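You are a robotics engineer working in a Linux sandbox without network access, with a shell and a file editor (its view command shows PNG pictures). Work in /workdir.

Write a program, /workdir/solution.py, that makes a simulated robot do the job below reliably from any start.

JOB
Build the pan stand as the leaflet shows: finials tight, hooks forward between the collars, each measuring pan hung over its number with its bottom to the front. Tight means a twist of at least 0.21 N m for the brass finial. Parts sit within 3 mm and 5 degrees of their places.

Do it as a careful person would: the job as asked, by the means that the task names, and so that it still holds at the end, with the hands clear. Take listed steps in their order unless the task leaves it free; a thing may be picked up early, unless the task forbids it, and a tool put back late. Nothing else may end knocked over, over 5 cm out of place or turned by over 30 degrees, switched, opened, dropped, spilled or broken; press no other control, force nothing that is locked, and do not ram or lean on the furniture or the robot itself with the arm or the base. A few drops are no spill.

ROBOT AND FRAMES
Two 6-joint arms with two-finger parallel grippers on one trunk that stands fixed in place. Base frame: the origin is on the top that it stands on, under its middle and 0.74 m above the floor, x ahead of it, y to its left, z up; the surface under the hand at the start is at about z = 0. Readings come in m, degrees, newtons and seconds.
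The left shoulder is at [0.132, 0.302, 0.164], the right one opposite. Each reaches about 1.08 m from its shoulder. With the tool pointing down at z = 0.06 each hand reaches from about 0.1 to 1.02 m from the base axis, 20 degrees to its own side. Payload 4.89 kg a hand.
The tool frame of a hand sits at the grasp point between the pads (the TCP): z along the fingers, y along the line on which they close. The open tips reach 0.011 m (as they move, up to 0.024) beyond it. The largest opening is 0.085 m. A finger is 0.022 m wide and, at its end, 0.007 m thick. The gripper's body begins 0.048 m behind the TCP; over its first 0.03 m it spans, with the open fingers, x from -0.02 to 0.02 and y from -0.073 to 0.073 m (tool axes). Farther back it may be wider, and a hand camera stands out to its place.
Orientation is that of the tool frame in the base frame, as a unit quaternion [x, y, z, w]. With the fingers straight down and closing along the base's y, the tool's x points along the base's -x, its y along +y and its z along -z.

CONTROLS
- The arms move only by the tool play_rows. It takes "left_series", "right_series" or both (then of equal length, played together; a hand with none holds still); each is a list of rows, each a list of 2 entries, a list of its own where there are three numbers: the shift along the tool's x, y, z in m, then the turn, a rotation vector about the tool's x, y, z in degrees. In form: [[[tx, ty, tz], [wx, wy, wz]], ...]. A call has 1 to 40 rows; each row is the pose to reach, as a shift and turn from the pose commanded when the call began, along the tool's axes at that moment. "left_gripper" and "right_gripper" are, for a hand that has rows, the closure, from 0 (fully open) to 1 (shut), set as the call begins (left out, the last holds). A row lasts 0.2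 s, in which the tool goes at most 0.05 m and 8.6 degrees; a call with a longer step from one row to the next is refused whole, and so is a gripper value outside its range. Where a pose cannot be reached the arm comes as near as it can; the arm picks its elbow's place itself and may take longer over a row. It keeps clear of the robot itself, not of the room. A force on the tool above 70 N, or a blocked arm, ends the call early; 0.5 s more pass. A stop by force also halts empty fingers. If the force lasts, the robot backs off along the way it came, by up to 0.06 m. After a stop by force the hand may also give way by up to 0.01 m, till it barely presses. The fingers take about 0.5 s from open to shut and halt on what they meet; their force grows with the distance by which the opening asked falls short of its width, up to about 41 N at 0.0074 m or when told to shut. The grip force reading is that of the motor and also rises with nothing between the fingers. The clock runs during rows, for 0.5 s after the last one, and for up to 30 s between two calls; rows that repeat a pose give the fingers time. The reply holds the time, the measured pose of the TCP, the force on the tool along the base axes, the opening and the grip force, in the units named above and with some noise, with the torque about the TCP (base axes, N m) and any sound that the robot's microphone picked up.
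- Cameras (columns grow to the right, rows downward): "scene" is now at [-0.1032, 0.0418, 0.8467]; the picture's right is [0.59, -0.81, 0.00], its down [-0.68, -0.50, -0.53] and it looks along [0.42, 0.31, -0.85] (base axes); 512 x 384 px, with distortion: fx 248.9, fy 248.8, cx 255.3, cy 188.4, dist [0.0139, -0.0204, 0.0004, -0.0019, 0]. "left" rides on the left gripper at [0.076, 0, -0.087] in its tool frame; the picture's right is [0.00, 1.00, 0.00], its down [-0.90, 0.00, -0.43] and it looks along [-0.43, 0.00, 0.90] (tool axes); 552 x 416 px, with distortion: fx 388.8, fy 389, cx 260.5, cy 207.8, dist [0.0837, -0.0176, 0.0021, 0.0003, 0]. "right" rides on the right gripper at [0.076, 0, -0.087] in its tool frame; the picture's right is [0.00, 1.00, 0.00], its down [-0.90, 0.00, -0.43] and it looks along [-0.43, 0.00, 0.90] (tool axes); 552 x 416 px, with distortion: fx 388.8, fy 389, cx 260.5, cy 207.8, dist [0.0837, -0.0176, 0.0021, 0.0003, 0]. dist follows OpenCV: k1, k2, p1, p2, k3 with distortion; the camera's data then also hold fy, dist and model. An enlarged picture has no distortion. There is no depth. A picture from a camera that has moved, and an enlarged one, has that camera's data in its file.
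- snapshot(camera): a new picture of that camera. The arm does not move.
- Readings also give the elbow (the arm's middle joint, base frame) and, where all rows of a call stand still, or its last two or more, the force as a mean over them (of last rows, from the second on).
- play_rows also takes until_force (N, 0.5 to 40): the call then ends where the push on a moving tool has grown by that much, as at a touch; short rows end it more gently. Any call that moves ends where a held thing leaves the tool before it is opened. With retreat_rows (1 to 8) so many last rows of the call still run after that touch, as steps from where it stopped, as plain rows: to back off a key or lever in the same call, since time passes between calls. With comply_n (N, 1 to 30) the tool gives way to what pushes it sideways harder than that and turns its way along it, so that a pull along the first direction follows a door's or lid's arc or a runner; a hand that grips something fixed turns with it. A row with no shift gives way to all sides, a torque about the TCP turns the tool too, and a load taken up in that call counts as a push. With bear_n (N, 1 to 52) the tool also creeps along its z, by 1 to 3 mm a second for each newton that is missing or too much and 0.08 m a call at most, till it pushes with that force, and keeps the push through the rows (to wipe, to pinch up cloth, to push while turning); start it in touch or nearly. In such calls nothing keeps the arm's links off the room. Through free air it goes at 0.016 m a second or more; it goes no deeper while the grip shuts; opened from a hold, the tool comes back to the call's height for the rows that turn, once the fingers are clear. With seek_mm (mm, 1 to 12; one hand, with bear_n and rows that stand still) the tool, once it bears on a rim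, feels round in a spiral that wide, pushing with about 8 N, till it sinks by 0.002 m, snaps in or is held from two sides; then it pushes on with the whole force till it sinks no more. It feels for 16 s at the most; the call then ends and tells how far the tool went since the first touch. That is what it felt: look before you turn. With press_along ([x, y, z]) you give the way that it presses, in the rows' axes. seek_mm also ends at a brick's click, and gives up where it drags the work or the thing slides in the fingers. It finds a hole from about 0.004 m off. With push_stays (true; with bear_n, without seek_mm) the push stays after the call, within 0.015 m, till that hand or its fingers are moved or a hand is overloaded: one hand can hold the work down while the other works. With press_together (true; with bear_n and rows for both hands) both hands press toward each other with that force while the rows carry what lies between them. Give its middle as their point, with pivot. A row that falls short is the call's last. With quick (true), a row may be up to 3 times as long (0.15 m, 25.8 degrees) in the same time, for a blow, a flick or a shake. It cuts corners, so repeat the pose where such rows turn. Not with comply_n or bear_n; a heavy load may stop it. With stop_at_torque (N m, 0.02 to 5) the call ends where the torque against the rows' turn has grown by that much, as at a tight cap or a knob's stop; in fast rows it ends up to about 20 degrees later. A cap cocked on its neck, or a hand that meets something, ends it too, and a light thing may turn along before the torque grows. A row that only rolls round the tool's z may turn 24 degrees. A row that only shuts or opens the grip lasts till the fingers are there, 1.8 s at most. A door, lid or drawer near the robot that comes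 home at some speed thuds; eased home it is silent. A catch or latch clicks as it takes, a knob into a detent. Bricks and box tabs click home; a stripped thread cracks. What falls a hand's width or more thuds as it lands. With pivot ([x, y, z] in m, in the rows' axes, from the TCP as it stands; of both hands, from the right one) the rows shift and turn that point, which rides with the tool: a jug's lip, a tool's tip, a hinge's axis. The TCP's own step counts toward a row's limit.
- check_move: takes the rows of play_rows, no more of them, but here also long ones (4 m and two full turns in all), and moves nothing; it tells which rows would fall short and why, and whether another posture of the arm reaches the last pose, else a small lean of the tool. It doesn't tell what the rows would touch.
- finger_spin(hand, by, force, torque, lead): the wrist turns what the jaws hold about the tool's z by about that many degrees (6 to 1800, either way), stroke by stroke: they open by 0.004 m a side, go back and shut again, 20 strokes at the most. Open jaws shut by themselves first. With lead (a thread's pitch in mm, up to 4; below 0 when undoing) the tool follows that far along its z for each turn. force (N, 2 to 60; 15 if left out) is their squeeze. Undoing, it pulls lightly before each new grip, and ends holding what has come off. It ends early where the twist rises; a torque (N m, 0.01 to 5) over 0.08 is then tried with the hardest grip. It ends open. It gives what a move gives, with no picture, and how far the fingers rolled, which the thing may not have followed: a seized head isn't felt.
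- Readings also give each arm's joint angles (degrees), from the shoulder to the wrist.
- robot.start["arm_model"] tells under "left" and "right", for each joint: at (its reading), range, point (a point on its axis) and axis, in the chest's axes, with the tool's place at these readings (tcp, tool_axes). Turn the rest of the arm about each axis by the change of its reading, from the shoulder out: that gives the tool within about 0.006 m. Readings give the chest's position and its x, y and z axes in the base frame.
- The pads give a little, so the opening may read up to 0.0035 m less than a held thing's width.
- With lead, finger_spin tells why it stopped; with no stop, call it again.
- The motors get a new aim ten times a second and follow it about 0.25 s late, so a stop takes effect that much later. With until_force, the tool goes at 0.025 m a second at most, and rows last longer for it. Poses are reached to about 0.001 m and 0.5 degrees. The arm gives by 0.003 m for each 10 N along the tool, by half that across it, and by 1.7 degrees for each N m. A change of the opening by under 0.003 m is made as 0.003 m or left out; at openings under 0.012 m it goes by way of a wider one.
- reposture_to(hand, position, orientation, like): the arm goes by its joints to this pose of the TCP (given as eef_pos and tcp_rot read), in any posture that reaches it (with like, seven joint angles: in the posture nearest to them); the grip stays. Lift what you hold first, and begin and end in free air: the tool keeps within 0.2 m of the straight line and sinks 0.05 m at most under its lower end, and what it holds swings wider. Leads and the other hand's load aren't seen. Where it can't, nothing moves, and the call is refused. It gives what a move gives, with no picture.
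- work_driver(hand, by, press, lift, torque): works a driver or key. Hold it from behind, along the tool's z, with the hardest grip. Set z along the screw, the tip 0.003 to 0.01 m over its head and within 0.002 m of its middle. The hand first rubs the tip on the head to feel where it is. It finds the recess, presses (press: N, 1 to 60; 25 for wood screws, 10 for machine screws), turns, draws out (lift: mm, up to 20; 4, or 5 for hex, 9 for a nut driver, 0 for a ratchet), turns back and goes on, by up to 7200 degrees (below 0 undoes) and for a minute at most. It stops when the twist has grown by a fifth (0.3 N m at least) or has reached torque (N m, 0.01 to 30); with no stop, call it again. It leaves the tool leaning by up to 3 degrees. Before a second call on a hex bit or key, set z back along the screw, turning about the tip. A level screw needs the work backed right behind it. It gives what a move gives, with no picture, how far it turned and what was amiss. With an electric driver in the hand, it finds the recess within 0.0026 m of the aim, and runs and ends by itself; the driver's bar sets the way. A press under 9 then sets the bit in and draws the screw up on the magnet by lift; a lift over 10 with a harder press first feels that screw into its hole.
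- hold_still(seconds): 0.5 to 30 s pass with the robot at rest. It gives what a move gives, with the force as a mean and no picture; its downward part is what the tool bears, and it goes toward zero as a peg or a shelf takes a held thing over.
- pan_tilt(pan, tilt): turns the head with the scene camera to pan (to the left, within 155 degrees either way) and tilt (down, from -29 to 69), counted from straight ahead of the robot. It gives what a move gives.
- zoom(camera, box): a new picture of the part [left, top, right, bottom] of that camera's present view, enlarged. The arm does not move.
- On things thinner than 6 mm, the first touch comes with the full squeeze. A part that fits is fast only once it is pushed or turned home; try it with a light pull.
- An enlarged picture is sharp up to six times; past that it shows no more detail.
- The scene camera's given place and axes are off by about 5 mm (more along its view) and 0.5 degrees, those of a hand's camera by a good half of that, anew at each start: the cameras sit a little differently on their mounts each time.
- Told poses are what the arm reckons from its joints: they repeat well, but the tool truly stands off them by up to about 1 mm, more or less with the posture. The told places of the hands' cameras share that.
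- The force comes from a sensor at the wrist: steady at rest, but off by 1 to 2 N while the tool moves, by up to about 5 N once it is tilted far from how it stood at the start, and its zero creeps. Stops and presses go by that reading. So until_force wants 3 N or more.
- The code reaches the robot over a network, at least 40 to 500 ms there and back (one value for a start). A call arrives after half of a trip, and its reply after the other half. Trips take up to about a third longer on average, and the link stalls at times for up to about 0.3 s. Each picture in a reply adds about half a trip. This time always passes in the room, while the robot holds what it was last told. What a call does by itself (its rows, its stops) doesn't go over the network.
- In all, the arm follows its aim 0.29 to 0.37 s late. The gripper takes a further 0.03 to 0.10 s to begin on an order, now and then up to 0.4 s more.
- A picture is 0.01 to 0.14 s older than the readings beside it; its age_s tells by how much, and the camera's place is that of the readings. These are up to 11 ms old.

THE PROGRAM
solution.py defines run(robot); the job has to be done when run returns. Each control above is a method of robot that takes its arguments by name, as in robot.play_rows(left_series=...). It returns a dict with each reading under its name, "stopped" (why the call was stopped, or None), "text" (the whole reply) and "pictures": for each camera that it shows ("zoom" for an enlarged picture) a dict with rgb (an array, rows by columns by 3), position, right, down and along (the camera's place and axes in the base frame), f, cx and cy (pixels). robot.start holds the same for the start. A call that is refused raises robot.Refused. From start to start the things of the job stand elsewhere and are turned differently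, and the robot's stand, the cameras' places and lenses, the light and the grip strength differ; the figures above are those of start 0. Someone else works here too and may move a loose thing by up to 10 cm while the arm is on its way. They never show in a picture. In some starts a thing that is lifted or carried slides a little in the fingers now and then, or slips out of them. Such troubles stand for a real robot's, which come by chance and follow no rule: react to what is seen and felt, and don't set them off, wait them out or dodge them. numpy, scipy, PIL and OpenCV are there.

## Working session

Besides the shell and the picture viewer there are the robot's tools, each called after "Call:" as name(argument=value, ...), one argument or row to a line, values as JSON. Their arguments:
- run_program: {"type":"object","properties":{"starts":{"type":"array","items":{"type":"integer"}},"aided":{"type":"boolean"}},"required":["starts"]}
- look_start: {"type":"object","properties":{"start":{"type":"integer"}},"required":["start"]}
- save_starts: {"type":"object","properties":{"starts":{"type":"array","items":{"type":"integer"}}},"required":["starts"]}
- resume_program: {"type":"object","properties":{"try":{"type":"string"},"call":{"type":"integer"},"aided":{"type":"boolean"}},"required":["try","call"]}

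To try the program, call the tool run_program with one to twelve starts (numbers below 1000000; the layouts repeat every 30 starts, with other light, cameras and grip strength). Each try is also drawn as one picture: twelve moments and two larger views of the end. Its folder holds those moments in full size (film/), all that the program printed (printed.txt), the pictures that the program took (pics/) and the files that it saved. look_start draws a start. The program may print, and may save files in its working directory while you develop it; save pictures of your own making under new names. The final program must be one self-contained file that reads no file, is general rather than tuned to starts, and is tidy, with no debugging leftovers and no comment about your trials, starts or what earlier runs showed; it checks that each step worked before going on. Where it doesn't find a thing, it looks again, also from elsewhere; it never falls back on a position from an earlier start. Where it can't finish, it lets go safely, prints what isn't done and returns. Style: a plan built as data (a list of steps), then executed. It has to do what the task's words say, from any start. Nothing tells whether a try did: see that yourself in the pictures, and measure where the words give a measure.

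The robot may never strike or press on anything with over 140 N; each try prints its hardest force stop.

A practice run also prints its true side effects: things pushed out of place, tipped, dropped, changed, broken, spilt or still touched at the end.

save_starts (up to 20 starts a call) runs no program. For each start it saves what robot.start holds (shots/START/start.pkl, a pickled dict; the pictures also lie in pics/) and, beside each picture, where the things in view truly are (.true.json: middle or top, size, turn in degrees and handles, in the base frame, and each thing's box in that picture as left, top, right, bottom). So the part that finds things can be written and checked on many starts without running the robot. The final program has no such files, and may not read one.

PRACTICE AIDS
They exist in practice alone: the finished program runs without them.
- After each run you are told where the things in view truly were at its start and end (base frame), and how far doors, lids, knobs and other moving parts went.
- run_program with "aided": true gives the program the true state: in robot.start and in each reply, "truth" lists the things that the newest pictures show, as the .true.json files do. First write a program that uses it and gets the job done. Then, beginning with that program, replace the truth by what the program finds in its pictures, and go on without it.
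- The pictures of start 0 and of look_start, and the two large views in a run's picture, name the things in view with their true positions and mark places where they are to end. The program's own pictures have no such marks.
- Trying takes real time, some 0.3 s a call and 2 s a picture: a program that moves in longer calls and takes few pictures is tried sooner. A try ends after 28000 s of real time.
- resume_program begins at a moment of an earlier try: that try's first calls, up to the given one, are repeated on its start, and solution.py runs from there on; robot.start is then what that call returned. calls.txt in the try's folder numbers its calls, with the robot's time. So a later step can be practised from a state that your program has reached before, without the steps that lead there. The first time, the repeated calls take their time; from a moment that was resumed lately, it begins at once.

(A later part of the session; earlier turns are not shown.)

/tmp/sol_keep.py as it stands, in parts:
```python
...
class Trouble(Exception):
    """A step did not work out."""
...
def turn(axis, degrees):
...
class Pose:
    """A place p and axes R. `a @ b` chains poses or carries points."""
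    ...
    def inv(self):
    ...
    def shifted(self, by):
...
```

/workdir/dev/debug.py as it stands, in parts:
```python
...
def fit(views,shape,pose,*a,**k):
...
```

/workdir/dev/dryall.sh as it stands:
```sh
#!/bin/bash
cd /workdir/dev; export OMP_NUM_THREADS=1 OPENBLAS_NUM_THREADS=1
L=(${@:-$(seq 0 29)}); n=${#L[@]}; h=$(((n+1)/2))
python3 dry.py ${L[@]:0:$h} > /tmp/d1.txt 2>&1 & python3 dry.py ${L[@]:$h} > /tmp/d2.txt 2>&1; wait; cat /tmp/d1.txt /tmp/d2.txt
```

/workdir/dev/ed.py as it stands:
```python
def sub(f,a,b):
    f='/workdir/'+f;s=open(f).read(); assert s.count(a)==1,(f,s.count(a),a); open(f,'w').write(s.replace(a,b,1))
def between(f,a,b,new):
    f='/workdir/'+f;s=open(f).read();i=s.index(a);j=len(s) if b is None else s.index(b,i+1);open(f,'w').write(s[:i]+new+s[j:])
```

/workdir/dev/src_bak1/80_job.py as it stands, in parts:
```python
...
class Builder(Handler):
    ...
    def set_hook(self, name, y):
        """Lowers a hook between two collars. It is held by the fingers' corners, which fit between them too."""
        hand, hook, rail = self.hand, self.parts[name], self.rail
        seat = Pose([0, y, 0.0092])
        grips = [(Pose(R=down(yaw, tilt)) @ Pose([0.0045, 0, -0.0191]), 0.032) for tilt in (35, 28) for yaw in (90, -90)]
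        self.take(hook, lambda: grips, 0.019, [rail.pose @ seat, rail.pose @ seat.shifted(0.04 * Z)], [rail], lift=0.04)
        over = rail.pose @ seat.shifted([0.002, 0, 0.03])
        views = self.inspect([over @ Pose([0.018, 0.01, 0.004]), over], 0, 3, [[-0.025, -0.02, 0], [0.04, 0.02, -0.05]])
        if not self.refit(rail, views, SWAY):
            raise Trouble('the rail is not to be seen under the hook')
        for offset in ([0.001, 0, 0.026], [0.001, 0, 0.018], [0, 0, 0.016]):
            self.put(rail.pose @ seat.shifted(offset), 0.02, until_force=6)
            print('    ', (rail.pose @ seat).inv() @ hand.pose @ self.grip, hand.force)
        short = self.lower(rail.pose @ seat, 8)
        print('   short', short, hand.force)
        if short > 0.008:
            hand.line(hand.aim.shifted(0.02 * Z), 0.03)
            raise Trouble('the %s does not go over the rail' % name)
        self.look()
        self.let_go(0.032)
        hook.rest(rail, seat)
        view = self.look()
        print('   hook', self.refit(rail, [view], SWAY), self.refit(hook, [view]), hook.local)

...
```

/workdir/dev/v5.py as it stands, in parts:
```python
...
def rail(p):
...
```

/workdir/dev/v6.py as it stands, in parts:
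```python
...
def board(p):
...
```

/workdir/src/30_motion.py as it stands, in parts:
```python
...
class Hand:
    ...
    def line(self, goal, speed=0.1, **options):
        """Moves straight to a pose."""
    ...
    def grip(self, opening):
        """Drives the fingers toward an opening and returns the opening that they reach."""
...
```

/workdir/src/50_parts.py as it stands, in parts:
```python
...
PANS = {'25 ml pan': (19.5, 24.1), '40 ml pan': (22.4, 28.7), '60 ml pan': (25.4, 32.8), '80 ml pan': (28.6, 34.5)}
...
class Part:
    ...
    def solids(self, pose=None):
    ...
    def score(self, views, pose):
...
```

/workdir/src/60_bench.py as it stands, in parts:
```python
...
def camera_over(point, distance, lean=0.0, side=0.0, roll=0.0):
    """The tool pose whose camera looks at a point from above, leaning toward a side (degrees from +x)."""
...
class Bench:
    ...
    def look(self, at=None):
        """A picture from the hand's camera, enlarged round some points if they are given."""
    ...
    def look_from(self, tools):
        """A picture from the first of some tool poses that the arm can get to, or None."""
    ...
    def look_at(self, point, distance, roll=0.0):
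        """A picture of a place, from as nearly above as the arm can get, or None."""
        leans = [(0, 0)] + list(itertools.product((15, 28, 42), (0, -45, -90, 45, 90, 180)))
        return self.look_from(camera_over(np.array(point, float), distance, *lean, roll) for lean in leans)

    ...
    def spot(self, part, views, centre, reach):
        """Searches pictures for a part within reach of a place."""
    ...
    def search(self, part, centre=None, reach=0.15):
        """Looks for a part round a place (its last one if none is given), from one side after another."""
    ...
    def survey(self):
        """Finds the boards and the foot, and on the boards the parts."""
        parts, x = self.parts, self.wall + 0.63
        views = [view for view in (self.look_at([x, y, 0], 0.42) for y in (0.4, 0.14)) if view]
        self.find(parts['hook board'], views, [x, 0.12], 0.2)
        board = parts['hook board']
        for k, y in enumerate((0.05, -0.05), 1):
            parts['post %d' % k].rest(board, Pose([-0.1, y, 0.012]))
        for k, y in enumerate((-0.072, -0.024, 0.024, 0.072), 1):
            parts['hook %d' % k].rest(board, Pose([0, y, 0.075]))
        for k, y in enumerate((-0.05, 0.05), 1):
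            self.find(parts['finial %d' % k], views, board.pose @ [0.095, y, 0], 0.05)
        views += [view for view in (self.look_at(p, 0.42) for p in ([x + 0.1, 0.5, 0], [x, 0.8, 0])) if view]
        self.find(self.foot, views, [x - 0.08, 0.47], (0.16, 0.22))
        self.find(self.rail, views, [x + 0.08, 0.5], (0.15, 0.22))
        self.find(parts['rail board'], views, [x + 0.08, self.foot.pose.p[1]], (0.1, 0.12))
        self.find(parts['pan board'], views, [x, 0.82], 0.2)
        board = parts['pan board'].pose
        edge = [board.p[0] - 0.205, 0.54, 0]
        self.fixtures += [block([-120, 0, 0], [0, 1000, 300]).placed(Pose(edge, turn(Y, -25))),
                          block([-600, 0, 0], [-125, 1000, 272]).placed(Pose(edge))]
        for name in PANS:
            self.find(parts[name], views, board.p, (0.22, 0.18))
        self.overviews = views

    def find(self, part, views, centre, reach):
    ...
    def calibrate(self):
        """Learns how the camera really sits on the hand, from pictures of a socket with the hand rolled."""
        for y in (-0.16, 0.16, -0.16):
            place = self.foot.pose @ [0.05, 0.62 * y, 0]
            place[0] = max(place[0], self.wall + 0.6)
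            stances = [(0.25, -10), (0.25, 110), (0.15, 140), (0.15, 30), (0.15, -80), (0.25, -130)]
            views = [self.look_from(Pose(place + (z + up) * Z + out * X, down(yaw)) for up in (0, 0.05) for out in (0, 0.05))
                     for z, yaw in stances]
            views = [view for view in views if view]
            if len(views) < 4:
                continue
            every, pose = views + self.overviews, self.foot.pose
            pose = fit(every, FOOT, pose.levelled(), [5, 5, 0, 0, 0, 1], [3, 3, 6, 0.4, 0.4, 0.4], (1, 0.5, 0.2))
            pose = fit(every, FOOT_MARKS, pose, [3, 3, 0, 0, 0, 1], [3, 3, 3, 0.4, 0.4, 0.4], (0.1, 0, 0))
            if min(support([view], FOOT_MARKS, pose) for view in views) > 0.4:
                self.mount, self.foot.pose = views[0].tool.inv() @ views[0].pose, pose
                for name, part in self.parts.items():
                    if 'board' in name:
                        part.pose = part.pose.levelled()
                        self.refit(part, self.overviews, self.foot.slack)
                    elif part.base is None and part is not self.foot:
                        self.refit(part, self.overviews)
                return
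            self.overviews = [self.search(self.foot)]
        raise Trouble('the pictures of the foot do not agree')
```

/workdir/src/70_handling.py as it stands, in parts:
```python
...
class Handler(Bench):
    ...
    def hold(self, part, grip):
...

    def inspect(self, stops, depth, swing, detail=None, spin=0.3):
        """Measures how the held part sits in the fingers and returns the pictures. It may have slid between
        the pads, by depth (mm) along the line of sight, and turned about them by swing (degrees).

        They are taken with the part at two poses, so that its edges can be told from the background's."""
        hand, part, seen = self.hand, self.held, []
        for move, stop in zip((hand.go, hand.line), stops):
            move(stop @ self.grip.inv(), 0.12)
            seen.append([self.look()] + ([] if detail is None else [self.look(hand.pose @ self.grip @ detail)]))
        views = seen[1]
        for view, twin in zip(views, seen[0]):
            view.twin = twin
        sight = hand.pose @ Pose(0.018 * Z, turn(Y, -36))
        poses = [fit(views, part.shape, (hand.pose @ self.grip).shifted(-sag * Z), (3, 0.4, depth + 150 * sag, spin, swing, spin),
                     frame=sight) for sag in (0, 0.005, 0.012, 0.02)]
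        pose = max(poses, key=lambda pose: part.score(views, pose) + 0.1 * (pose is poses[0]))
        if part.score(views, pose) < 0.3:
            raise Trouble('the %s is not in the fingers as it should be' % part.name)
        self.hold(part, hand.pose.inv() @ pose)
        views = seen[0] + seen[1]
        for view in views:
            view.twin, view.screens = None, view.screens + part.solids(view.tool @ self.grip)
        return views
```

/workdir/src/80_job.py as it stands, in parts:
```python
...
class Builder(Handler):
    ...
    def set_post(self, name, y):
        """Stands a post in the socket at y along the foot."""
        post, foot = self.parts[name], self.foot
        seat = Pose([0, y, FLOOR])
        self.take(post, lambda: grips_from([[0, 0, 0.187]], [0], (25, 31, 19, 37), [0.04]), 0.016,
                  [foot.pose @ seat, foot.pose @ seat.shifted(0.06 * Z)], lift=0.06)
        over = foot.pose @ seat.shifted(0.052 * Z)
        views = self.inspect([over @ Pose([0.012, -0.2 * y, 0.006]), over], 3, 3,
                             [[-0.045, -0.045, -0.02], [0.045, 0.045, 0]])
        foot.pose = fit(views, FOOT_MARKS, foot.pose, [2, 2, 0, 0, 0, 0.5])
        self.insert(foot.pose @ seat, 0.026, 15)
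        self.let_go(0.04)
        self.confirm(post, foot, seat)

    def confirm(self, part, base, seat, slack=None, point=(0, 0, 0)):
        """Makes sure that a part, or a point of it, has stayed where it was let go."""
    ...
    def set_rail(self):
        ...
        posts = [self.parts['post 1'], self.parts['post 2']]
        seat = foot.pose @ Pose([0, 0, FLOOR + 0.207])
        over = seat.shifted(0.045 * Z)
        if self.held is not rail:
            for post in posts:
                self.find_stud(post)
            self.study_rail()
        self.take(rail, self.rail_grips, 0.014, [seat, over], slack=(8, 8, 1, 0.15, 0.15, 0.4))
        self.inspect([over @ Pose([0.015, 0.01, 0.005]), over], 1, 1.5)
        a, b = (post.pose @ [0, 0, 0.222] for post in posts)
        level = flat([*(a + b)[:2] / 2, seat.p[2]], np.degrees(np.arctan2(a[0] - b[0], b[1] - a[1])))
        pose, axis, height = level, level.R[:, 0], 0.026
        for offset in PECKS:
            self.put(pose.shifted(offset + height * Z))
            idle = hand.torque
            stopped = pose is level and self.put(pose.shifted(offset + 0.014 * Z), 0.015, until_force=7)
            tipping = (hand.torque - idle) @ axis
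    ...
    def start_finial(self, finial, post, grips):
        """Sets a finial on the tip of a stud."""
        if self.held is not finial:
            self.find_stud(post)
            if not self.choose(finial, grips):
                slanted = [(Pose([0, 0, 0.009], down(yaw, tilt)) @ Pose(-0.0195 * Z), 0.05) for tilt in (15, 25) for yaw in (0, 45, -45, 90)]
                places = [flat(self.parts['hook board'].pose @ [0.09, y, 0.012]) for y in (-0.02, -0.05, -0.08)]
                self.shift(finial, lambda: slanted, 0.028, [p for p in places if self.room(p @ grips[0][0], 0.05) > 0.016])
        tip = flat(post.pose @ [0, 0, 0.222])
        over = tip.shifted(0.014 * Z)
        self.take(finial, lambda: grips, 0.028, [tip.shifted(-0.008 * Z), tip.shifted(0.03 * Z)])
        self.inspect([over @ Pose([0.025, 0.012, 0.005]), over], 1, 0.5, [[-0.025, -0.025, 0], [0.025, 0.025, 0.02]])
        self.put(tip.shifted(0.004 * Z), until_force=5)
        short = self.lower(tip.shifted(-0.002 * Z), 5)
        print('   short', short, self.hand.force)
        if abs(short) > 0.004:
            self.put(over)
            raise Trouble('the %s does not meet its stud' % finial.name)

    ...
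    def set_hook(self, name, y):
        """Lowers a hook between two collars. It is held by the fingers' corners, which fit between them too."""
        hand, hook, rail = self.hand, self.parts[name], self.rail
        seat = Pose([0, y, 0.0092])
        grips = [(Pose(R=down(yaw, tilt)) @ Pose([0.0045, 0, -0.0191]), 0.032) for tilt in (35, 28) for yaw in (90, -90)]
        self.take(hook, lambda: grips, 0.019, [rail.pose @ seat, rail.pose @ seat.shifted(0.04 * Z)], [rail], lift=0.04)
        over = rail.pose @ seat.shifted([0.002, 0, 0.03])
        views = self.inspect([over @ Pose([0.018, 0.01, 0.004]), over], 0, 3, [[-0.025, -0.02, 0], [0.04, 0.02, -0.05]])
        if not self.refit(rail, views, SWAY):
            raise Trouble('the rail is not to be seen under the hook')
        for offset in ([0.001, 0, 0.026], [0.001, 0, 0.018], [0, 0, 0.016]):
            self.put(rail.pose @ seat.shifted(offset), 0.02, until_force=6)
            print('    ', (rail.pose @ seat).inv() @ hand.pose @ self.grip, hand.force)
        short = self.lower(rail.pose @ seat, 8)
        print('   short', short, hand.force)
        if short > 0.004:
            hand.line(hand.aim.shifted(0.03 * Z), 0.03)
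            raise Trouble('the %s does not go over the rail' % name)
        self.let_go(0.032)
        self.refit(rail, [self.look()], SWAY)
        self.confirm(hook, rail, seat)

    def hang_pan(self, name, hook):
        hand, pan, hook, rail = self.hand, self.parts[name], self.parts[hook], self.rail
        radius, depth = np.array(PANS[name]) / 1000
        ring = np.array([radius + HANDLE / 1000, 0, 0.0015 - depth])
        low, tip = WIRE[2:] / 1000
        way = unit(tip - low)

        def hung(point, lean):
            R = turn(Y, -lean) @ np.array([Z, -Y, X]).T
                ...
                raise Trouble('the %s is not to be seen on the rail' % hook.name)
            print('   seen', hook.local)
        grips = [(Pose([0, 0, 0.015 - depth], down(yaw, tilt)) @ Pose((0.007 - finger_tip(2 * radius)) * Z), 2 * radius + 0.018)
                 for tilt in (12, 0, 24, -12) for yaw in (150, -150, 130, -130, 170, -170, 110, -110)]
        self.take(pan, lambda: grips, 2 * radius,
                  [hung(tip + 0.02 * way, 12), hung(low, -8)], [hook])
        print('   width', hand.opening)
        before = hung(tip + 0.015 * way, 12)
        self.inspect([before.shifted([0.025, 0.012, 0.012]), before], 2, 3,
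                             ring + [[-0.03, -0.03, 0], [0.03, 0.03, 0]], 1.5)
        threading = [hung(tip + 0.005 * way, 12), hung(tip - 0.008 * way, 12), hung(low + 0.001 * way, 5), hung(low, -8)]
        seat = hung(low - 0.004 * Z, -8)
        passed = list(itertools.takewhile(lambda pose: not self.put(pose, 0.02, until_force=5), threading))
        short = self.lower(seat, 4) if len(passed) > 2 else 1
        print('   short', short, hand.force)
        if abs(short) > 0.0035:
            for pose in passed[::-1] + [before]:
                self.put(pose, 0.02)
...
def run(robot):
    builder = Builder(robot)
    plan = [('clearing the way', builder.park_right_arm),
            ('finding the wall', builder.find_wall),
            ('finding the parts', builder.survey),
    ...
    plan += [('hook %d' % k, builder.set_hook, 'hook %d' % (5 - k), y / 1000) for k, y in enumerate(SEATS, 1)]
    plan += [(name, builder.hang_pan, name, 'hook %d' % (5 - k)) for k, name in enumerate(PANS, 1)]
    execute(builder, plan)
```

```bash
cd /workdir && python3 - <<'E'
import glob,re,os
for d in sorted(glob.glob('runs/*')):
    f=d+'/notes.txt'
    if not os.path.exists(f): continue
    step='';n=0
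    for l in open(f):
        if l.startswith('=='): step=l.split('#')[0][3:]
        m=re.search(r'inspect (\d+) (\[.*?\]|\S+) \[(.*?)\] mm \[(.*?)\]',l)
        if m and 'hook' not in step:
            p=[float(x) for x in m[3].split()];a=[float(x) for x in m[4].split()]
            if max(map(abs,p))>2.5 or max(map(abs,a))>3: print(d[5:],step,m[2],p,a)
        if 'SLIP' in l or 'slipped' in l: print(d[5:],step,l.strip()[:170])
E
```

```text
015_start0 6 post 1  [0.7] [0.4, -0.2, -2.6] [-0.16, 0.91, 0.4]
016_start0 6 post 1  [0.75] [-2.8, 0.8, -4.9] [0.02, 0.87, 0.14]
016_start0 8 post 2  [0.7] [-2.6, 0.2, -5.7] [-0.12, 1.15, -0.06]
017_start0 6 post 1  [0.74] [-2.0, -0.3, -4.5] [-0.0, 0.72, -0.09]
017_start0 8 post 2  [0.75] [-1.4, 0.4, -5.5] [0.09, 0.67, 0.13]
020_start0 9 rail  rail: what was held has slipped out of the fingers
021_start19 8 post 2  [0.72] [-2.6, 0.2, 0.2] [-0.14, 0.79, 0.11]
021_start19 8 post 2  [0.66] [-2.9, 0.9, 0.0] [0.08, 0.81, 0.22]
021_start2 8 post 2  [0.72] [-1.9, 1.9, -3.2] [-0.34, 1.15, 0.51]
021_start29 6 post 1  [0.68] [-1.8, 1.7, -3.6] [-0.13, 0.93, 0.57]
021_start29 8 post 2  [0.57] [-1.3, -1.9, -3.2] [-0.09, 0.6, -0.59]
023_start19 8 post 2  [0.73] [3.6, 0.2, -1.2] [0.1, -0.96, 0.04]
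030_start72 18 40 ml pan  40 ml pan: what was held has slipped out of the fingers
030_start74 7 post 1  [0.59] [-1.7, 0.2, -2.6] [-0.0, 0.86, 0.02]
030_start88 7 post 1  [0.77] [-0.4, -0.2, -3.0] [-0.02, 0.32, 0.01]
030_start88 9 post 2  [0.68] [-0.5, 0.3, -2.8] [-0.05, 0.25, 0.21]
030_start88 10 rail  [0.48] [-0.8, 0.9, -0.2] [3.33, 0.0, 0.24]
030_start89 7 post 1  [0.63] [-2.9, 0.9, -2.2] [-0.04, 1.1, 0.37]
034_start105 9 post 2  [0.74 0.74 0.74 0.74 0.74] [-1.0, 0.2, -2.8] [-0.01, 0.57, -0.1]
034_start105 10 rail  [0.75 0.74 0.74 0.52 0.75] [-0.4, -0.2, -2.9] [-0.06, -0.03, 1.0]
034_start105 12 finial 2  [0.76 0.76 0.76 0.18 0.76] [-0.8, 0.5, -3.0] [-0.0, 0.04, -0.03]
034_start105 13 hook 1  hook 1: what was held has slipped out of the fingers
034_start105 13 hook 1  SLIP hook 4 hand [426.  401.5 269.8] mm [ 94.11 -27.42 179.92] deg part [425.7 406.3 250.8] mm [ 4.07 -0.08 -0.58] deg from [387.7 239.1  81.2] mm [ 0.01 -1.14 -0.08] deg
034_start90 7 post 1  [0.73 0.72 0.72 0.72 0.73] [-0.7, 0.2, -3.4] [-0.26, 0.36, 0.09]
034_start92 12 finial 2  finial 2: what was held has slipped out of the fingers
034_start92 12 finial 2  SLIP finial 2 hand [421.1 630.5 254. ] mm [ 179.77    0.23 -179.89] deg part [421.2 630.4 227.8] mm [-0.23 -0.23 -0.11] deg from [476.1 133.8  12. ] mm [0. 0. 0.] deg
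034_start95 7 post 1  [0.64 0.64 0.64 0.63 0.64] [-0.9, 0.2, -4.2] [-0.1, 0.25, 0.07]
034_start98 9 post 2  [0.31 0.23 0.2  0.34 0.31] [15.6, -0.0, 2.9] [0.02, -3.31, -0.04]
034_start99 12 finial 2  [0.69 0.7  0.7  0.12 0.69] [-0.1, 0.3, -3.0] [0.0, -0.09, -0.05]
```

```bash
cd /workdir && rm -rf dev/src_bak2 && cp -r src dev/src_bak2 && cat > dev/e1.py <<'E'
from ed import *
between('src/70_handling.py','    def inspect(',None,'''    def inspect(self, stops, slack=None, detail=None, sags=(0.004, 0.009)):
        """Carries the held part to two poses and returns pictures of what lies beyond it.

        With slack (mm across and along the line of sight, degrees of spin and of swing) it also measures how the
        part sits between the pads; its edges are those that stay put from one pose to the other."""
        hand, part, seen = self.hand, self.held, []
        for move, stop in zip((hand.go, hand.line), stops):
            move(stop @ self.grip.inv(), 0.12)
            seen.append([self.look()] + ([] if detail is None else [self.look(hand.pose @ self.grip @ detail)]))
        if slack:
            views, (across, depth, spin, swing) = seen[1], slack
            for view, twin in zip(views, seen[0]):
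                view.twin = twin
            sight = hand.pose @ Pose(0.018 * Z, turn(Y, -36))
            poses = [fit(views, part.shape, (hand.pose @ self.grip).shifted(-sag * Z), (across, 0.4, depth, spin, swing, spin),
                         frame=sight) for sag in (0, *sags)]
            pose = max(poses, key=lambda pose: part.score(views, pose) + 0.1 * (pose is poses[0]))
            if part.score(views, pose) < 0.36:
                raise Trouble('the %s is not in the fingers as it should be' % part.name)
            self.hold(part, hand.pose.inv() @ pose)
        views = seen[0] + seen[1]
        for view in views:
            view.twin, view.screens = None, view.screens + part.solids(view.tool @ self.grip)
        return views
''')
f='src/80_job.py'
sub(f,'''        over = foot.pose @ seat.shifted(0.052 * Z)
        views = self.inspect([over @ Pose([0.012, -0.2 * y, 0.006]), over], 3, 3,
                             [[-0.045, -0.045, -0.02], [0.045, 0.045, 0]])''','''        over = foot.pose @ seat.shifted(0.07 * Z)
        views = self.inspect([over @ Pose([0.012, -0.2 * y, 0.004]), over], (3, 3, 0.3, 3),
                             [[-0.045, -0.045, -0.03], [0.045, 0.045, 0]], (0.008, 0.016, 0.024, 0.032, 0.04))''')
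sub(f,"foot.pose @ seat.shifted(0.06 * Z)], lift=0.06)","foot.pose @ seat.shifted(0.075 * Z)], lift=0.075)")
sub(f,"over], 1, 1.5)","over], (3, 1.5, 0.3, 1.5))")
sub(f,"over], 1, 0.5, [[-0.025","over], (3, 1.5, 0.3, 0.5), [[-0.025")
sub(f,'''before], 2, 3,
                             ring + [[-0.03, -0.03, 0], [0.03, 0.03, 0]], 1.5)''','''before], (3, 2, 1.5, 3),
                     ring + [[-0.03, -0.03, 0], [0.03, 0.03, 0]])''')
sub(f,"Pose([0.0045, 0, -0.0191])","Pose([0.0022, 0, -0.0165])")
sub(f,"over], 0, 3, [[-0.025, -0.02, 0]","over], None, [[-0.025, -0.02, 0]")
sub(f,"over = rail.pose @ seat.shifted([0.002, 0, 0.03])","over = rail.pose @ seat.shifted([0.002, 0, 0.034])")
sub(f,"([0.001, 0, 0.026], [0.001, 0, 0.018], [0, 0, 0.016])","([0.0015, 0, 0.03], [0.0015, 0, 0.0185], [0, 0, 0.0175])")
sub(f,'''        if short > 0.004:
            hand.line(hand.aim.shifted(0.03 * Z), 0.03)''','''        if short > 0.008:
            hand.line(hand.aim.shifted(0.03 * Z), 0.03)''')
sub(f,"self.confirm(hook, rail, seat)","self.confirm(hook, rail, seat, (1, 3, 2, 1, 2, 2))")
sub(f,'''    def hang_pan(self''','''    def find_pans(self):
        for name in PANS:
            if self.parts[name].pose is None:
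                self.search(self.parts[name], self.parts['pan board'].pose.p, (0.26, 0.22))

    def hang_pan(self''')
sub(f,"    plan += [(name, builder.hang_pan","    plan += [('finding the pans', builder.find_pans)]\n    plan += [(name, builder.hang_pan")
f='src/60_bench.py'
sub(f,"self.find(parts[name], views, board.p, (0.22, 0.18))","self.spot(parts[name], views, board.p, (0.22, 0.18))")
sub(f,"elif part.base is None and part is not self.foot:","elif part.base is None and part.pose is not None and part is not self.foot:")
sub(f,'''        return self.look_from(camera_over(np.array(point, float), distance, *lean, roll) for lean in leans)''','''        return self.look_from(camera_over(np.array(point, float), share * distance, *lean, roll + more)
                              for more in (0, 60, -60) for lean in leans for share in (1, 0.82))''')
E
cd dev && PYTHONPATH=. python3 e1.py && cd .. && python3 dev/mk.py && V=1 dev/dryall.sh 2>&1 | cut -c1-200
```

```text
0 8s rows 2799 worst 14 60 ml pan move [75. -3.] 0 takes 16 board [0.005 3.   ]
1 7s rows 2879 worst 13 80 ml pan move [60.  0.] 8 takes 17 board [0. 0.]
2 8s rows 2809 worst 13 hook 3 move [60.  3.] 9 takes 16 board [0. 0.]
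3 8s rows 2964 worst 13 80 ml pan move [75.  0.] 3 takes 18 board [0.02 0.  ]
4 7s rows 2890 worst 14 60 ml pan move [ 60. -24.] -2 takes 17 board [0. 0.]
5 8s rows 2913 worst 13 80 ml pan move [75. -6.] 2 takes 17 board [0. 0.]
6 7s rows 2865 worst 13 hook 3 move [60. -9.] 6 takes 17 board [0. 0.]
7 8s rows 2948 worst 13 hook 3 move [120.  -3.] 6 takes 17 board [ 0.015 12.   ]
8 8s rows 3045 worst 14 60 ml pan move [90. -0.] -1 takes 18 board [0.03 0.  ]
9 8s rows 2886 worst 11 80 ml pan move [98. -0.] -1 takes 17 board [0.005 6.   ]
10 8s rows 2748 worst 12 80 ml pan move [60.  6.] 5 takes 16 board [0. 0.]
11 9s rows 2827 worst 12 80 ml pan move [ 30. -21.] 10 takes 16 board [0. 0.]
12 8s rows 2863 worst 13 80 ml pan move [60. -0.] 10 takes 17 board [ 0.015 21.   ]
13 13s rows 2965 worst 12 80 ml pan move [60.  3.] 7 takes 17 board [ 0.005 12.   ]
14 8s rows 2905 worst 12 80 ml pan move [105.  15.] -2 takes 17 board [ 0.03 21.  ]
15 8s rows 2819 worst 13 80 ml pan move [75.  6.] 8 takes 16 board [0. 0.]
16 9s rows 2808 worst 8 80 ml pan move [60. -3.] 9 takes 16 board [0. 0.]
17 7s rows 2811 worst 13 80 ml pan move [68. 33.] 7 takes 16 board [0. 0.]
18 8s rows 2820 worst 13 80 ml pan move [45. -6.] 14 takes 16 board [0. 0.]
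19 7s rows 2760 worst 13 hook 2 move [75.  3.] -1 takes 16 board [0. 0.]
20 9s rows 3047 worst 10 80 ml pan move [90. 12.] -5 takes 18 board [0.025 3.   ]
21 8s rows 2998 worst 14 hook 3 move [90. -3.] -4 takes 18 board [0. 3.]
22 11s rows 2961 worst 3 80 ml pan hang_pan/let_go/line finial 1 3, rail board 12 move [60. -0.] 2 takes 17 board [0. 0.]
23 7s rows 2794 worst 13 80 ml pan move [90.  0.] 0 takes 16 board [0. 0.]
24 7s rows 2715 worst 14 60 ml pan move [60.  0.] -2 takes 15 board [0. 0.]
25 7s rows 2790 worst 13 80 ml pan move [90.  0.] 5 takes 16 board [0. 0.]
26 8s rows 2831 worst 12 hook 3 move [90.  6.] 11 takes 16 board [0. 0.]
27 8s rows 2881 worst 13 hook 3 move [ 75. -12.] -3 takes 17 board [0.015 9.   ]
28 8s rows 2750 worst 13 80 ml pan move [ 60. -30.] -2 takes 16 board [0. 0.]
29 8s rows 2897 worst 13 hook 2 move [105.   0.] -1 takes 17 board [0.035 0.   ]
```

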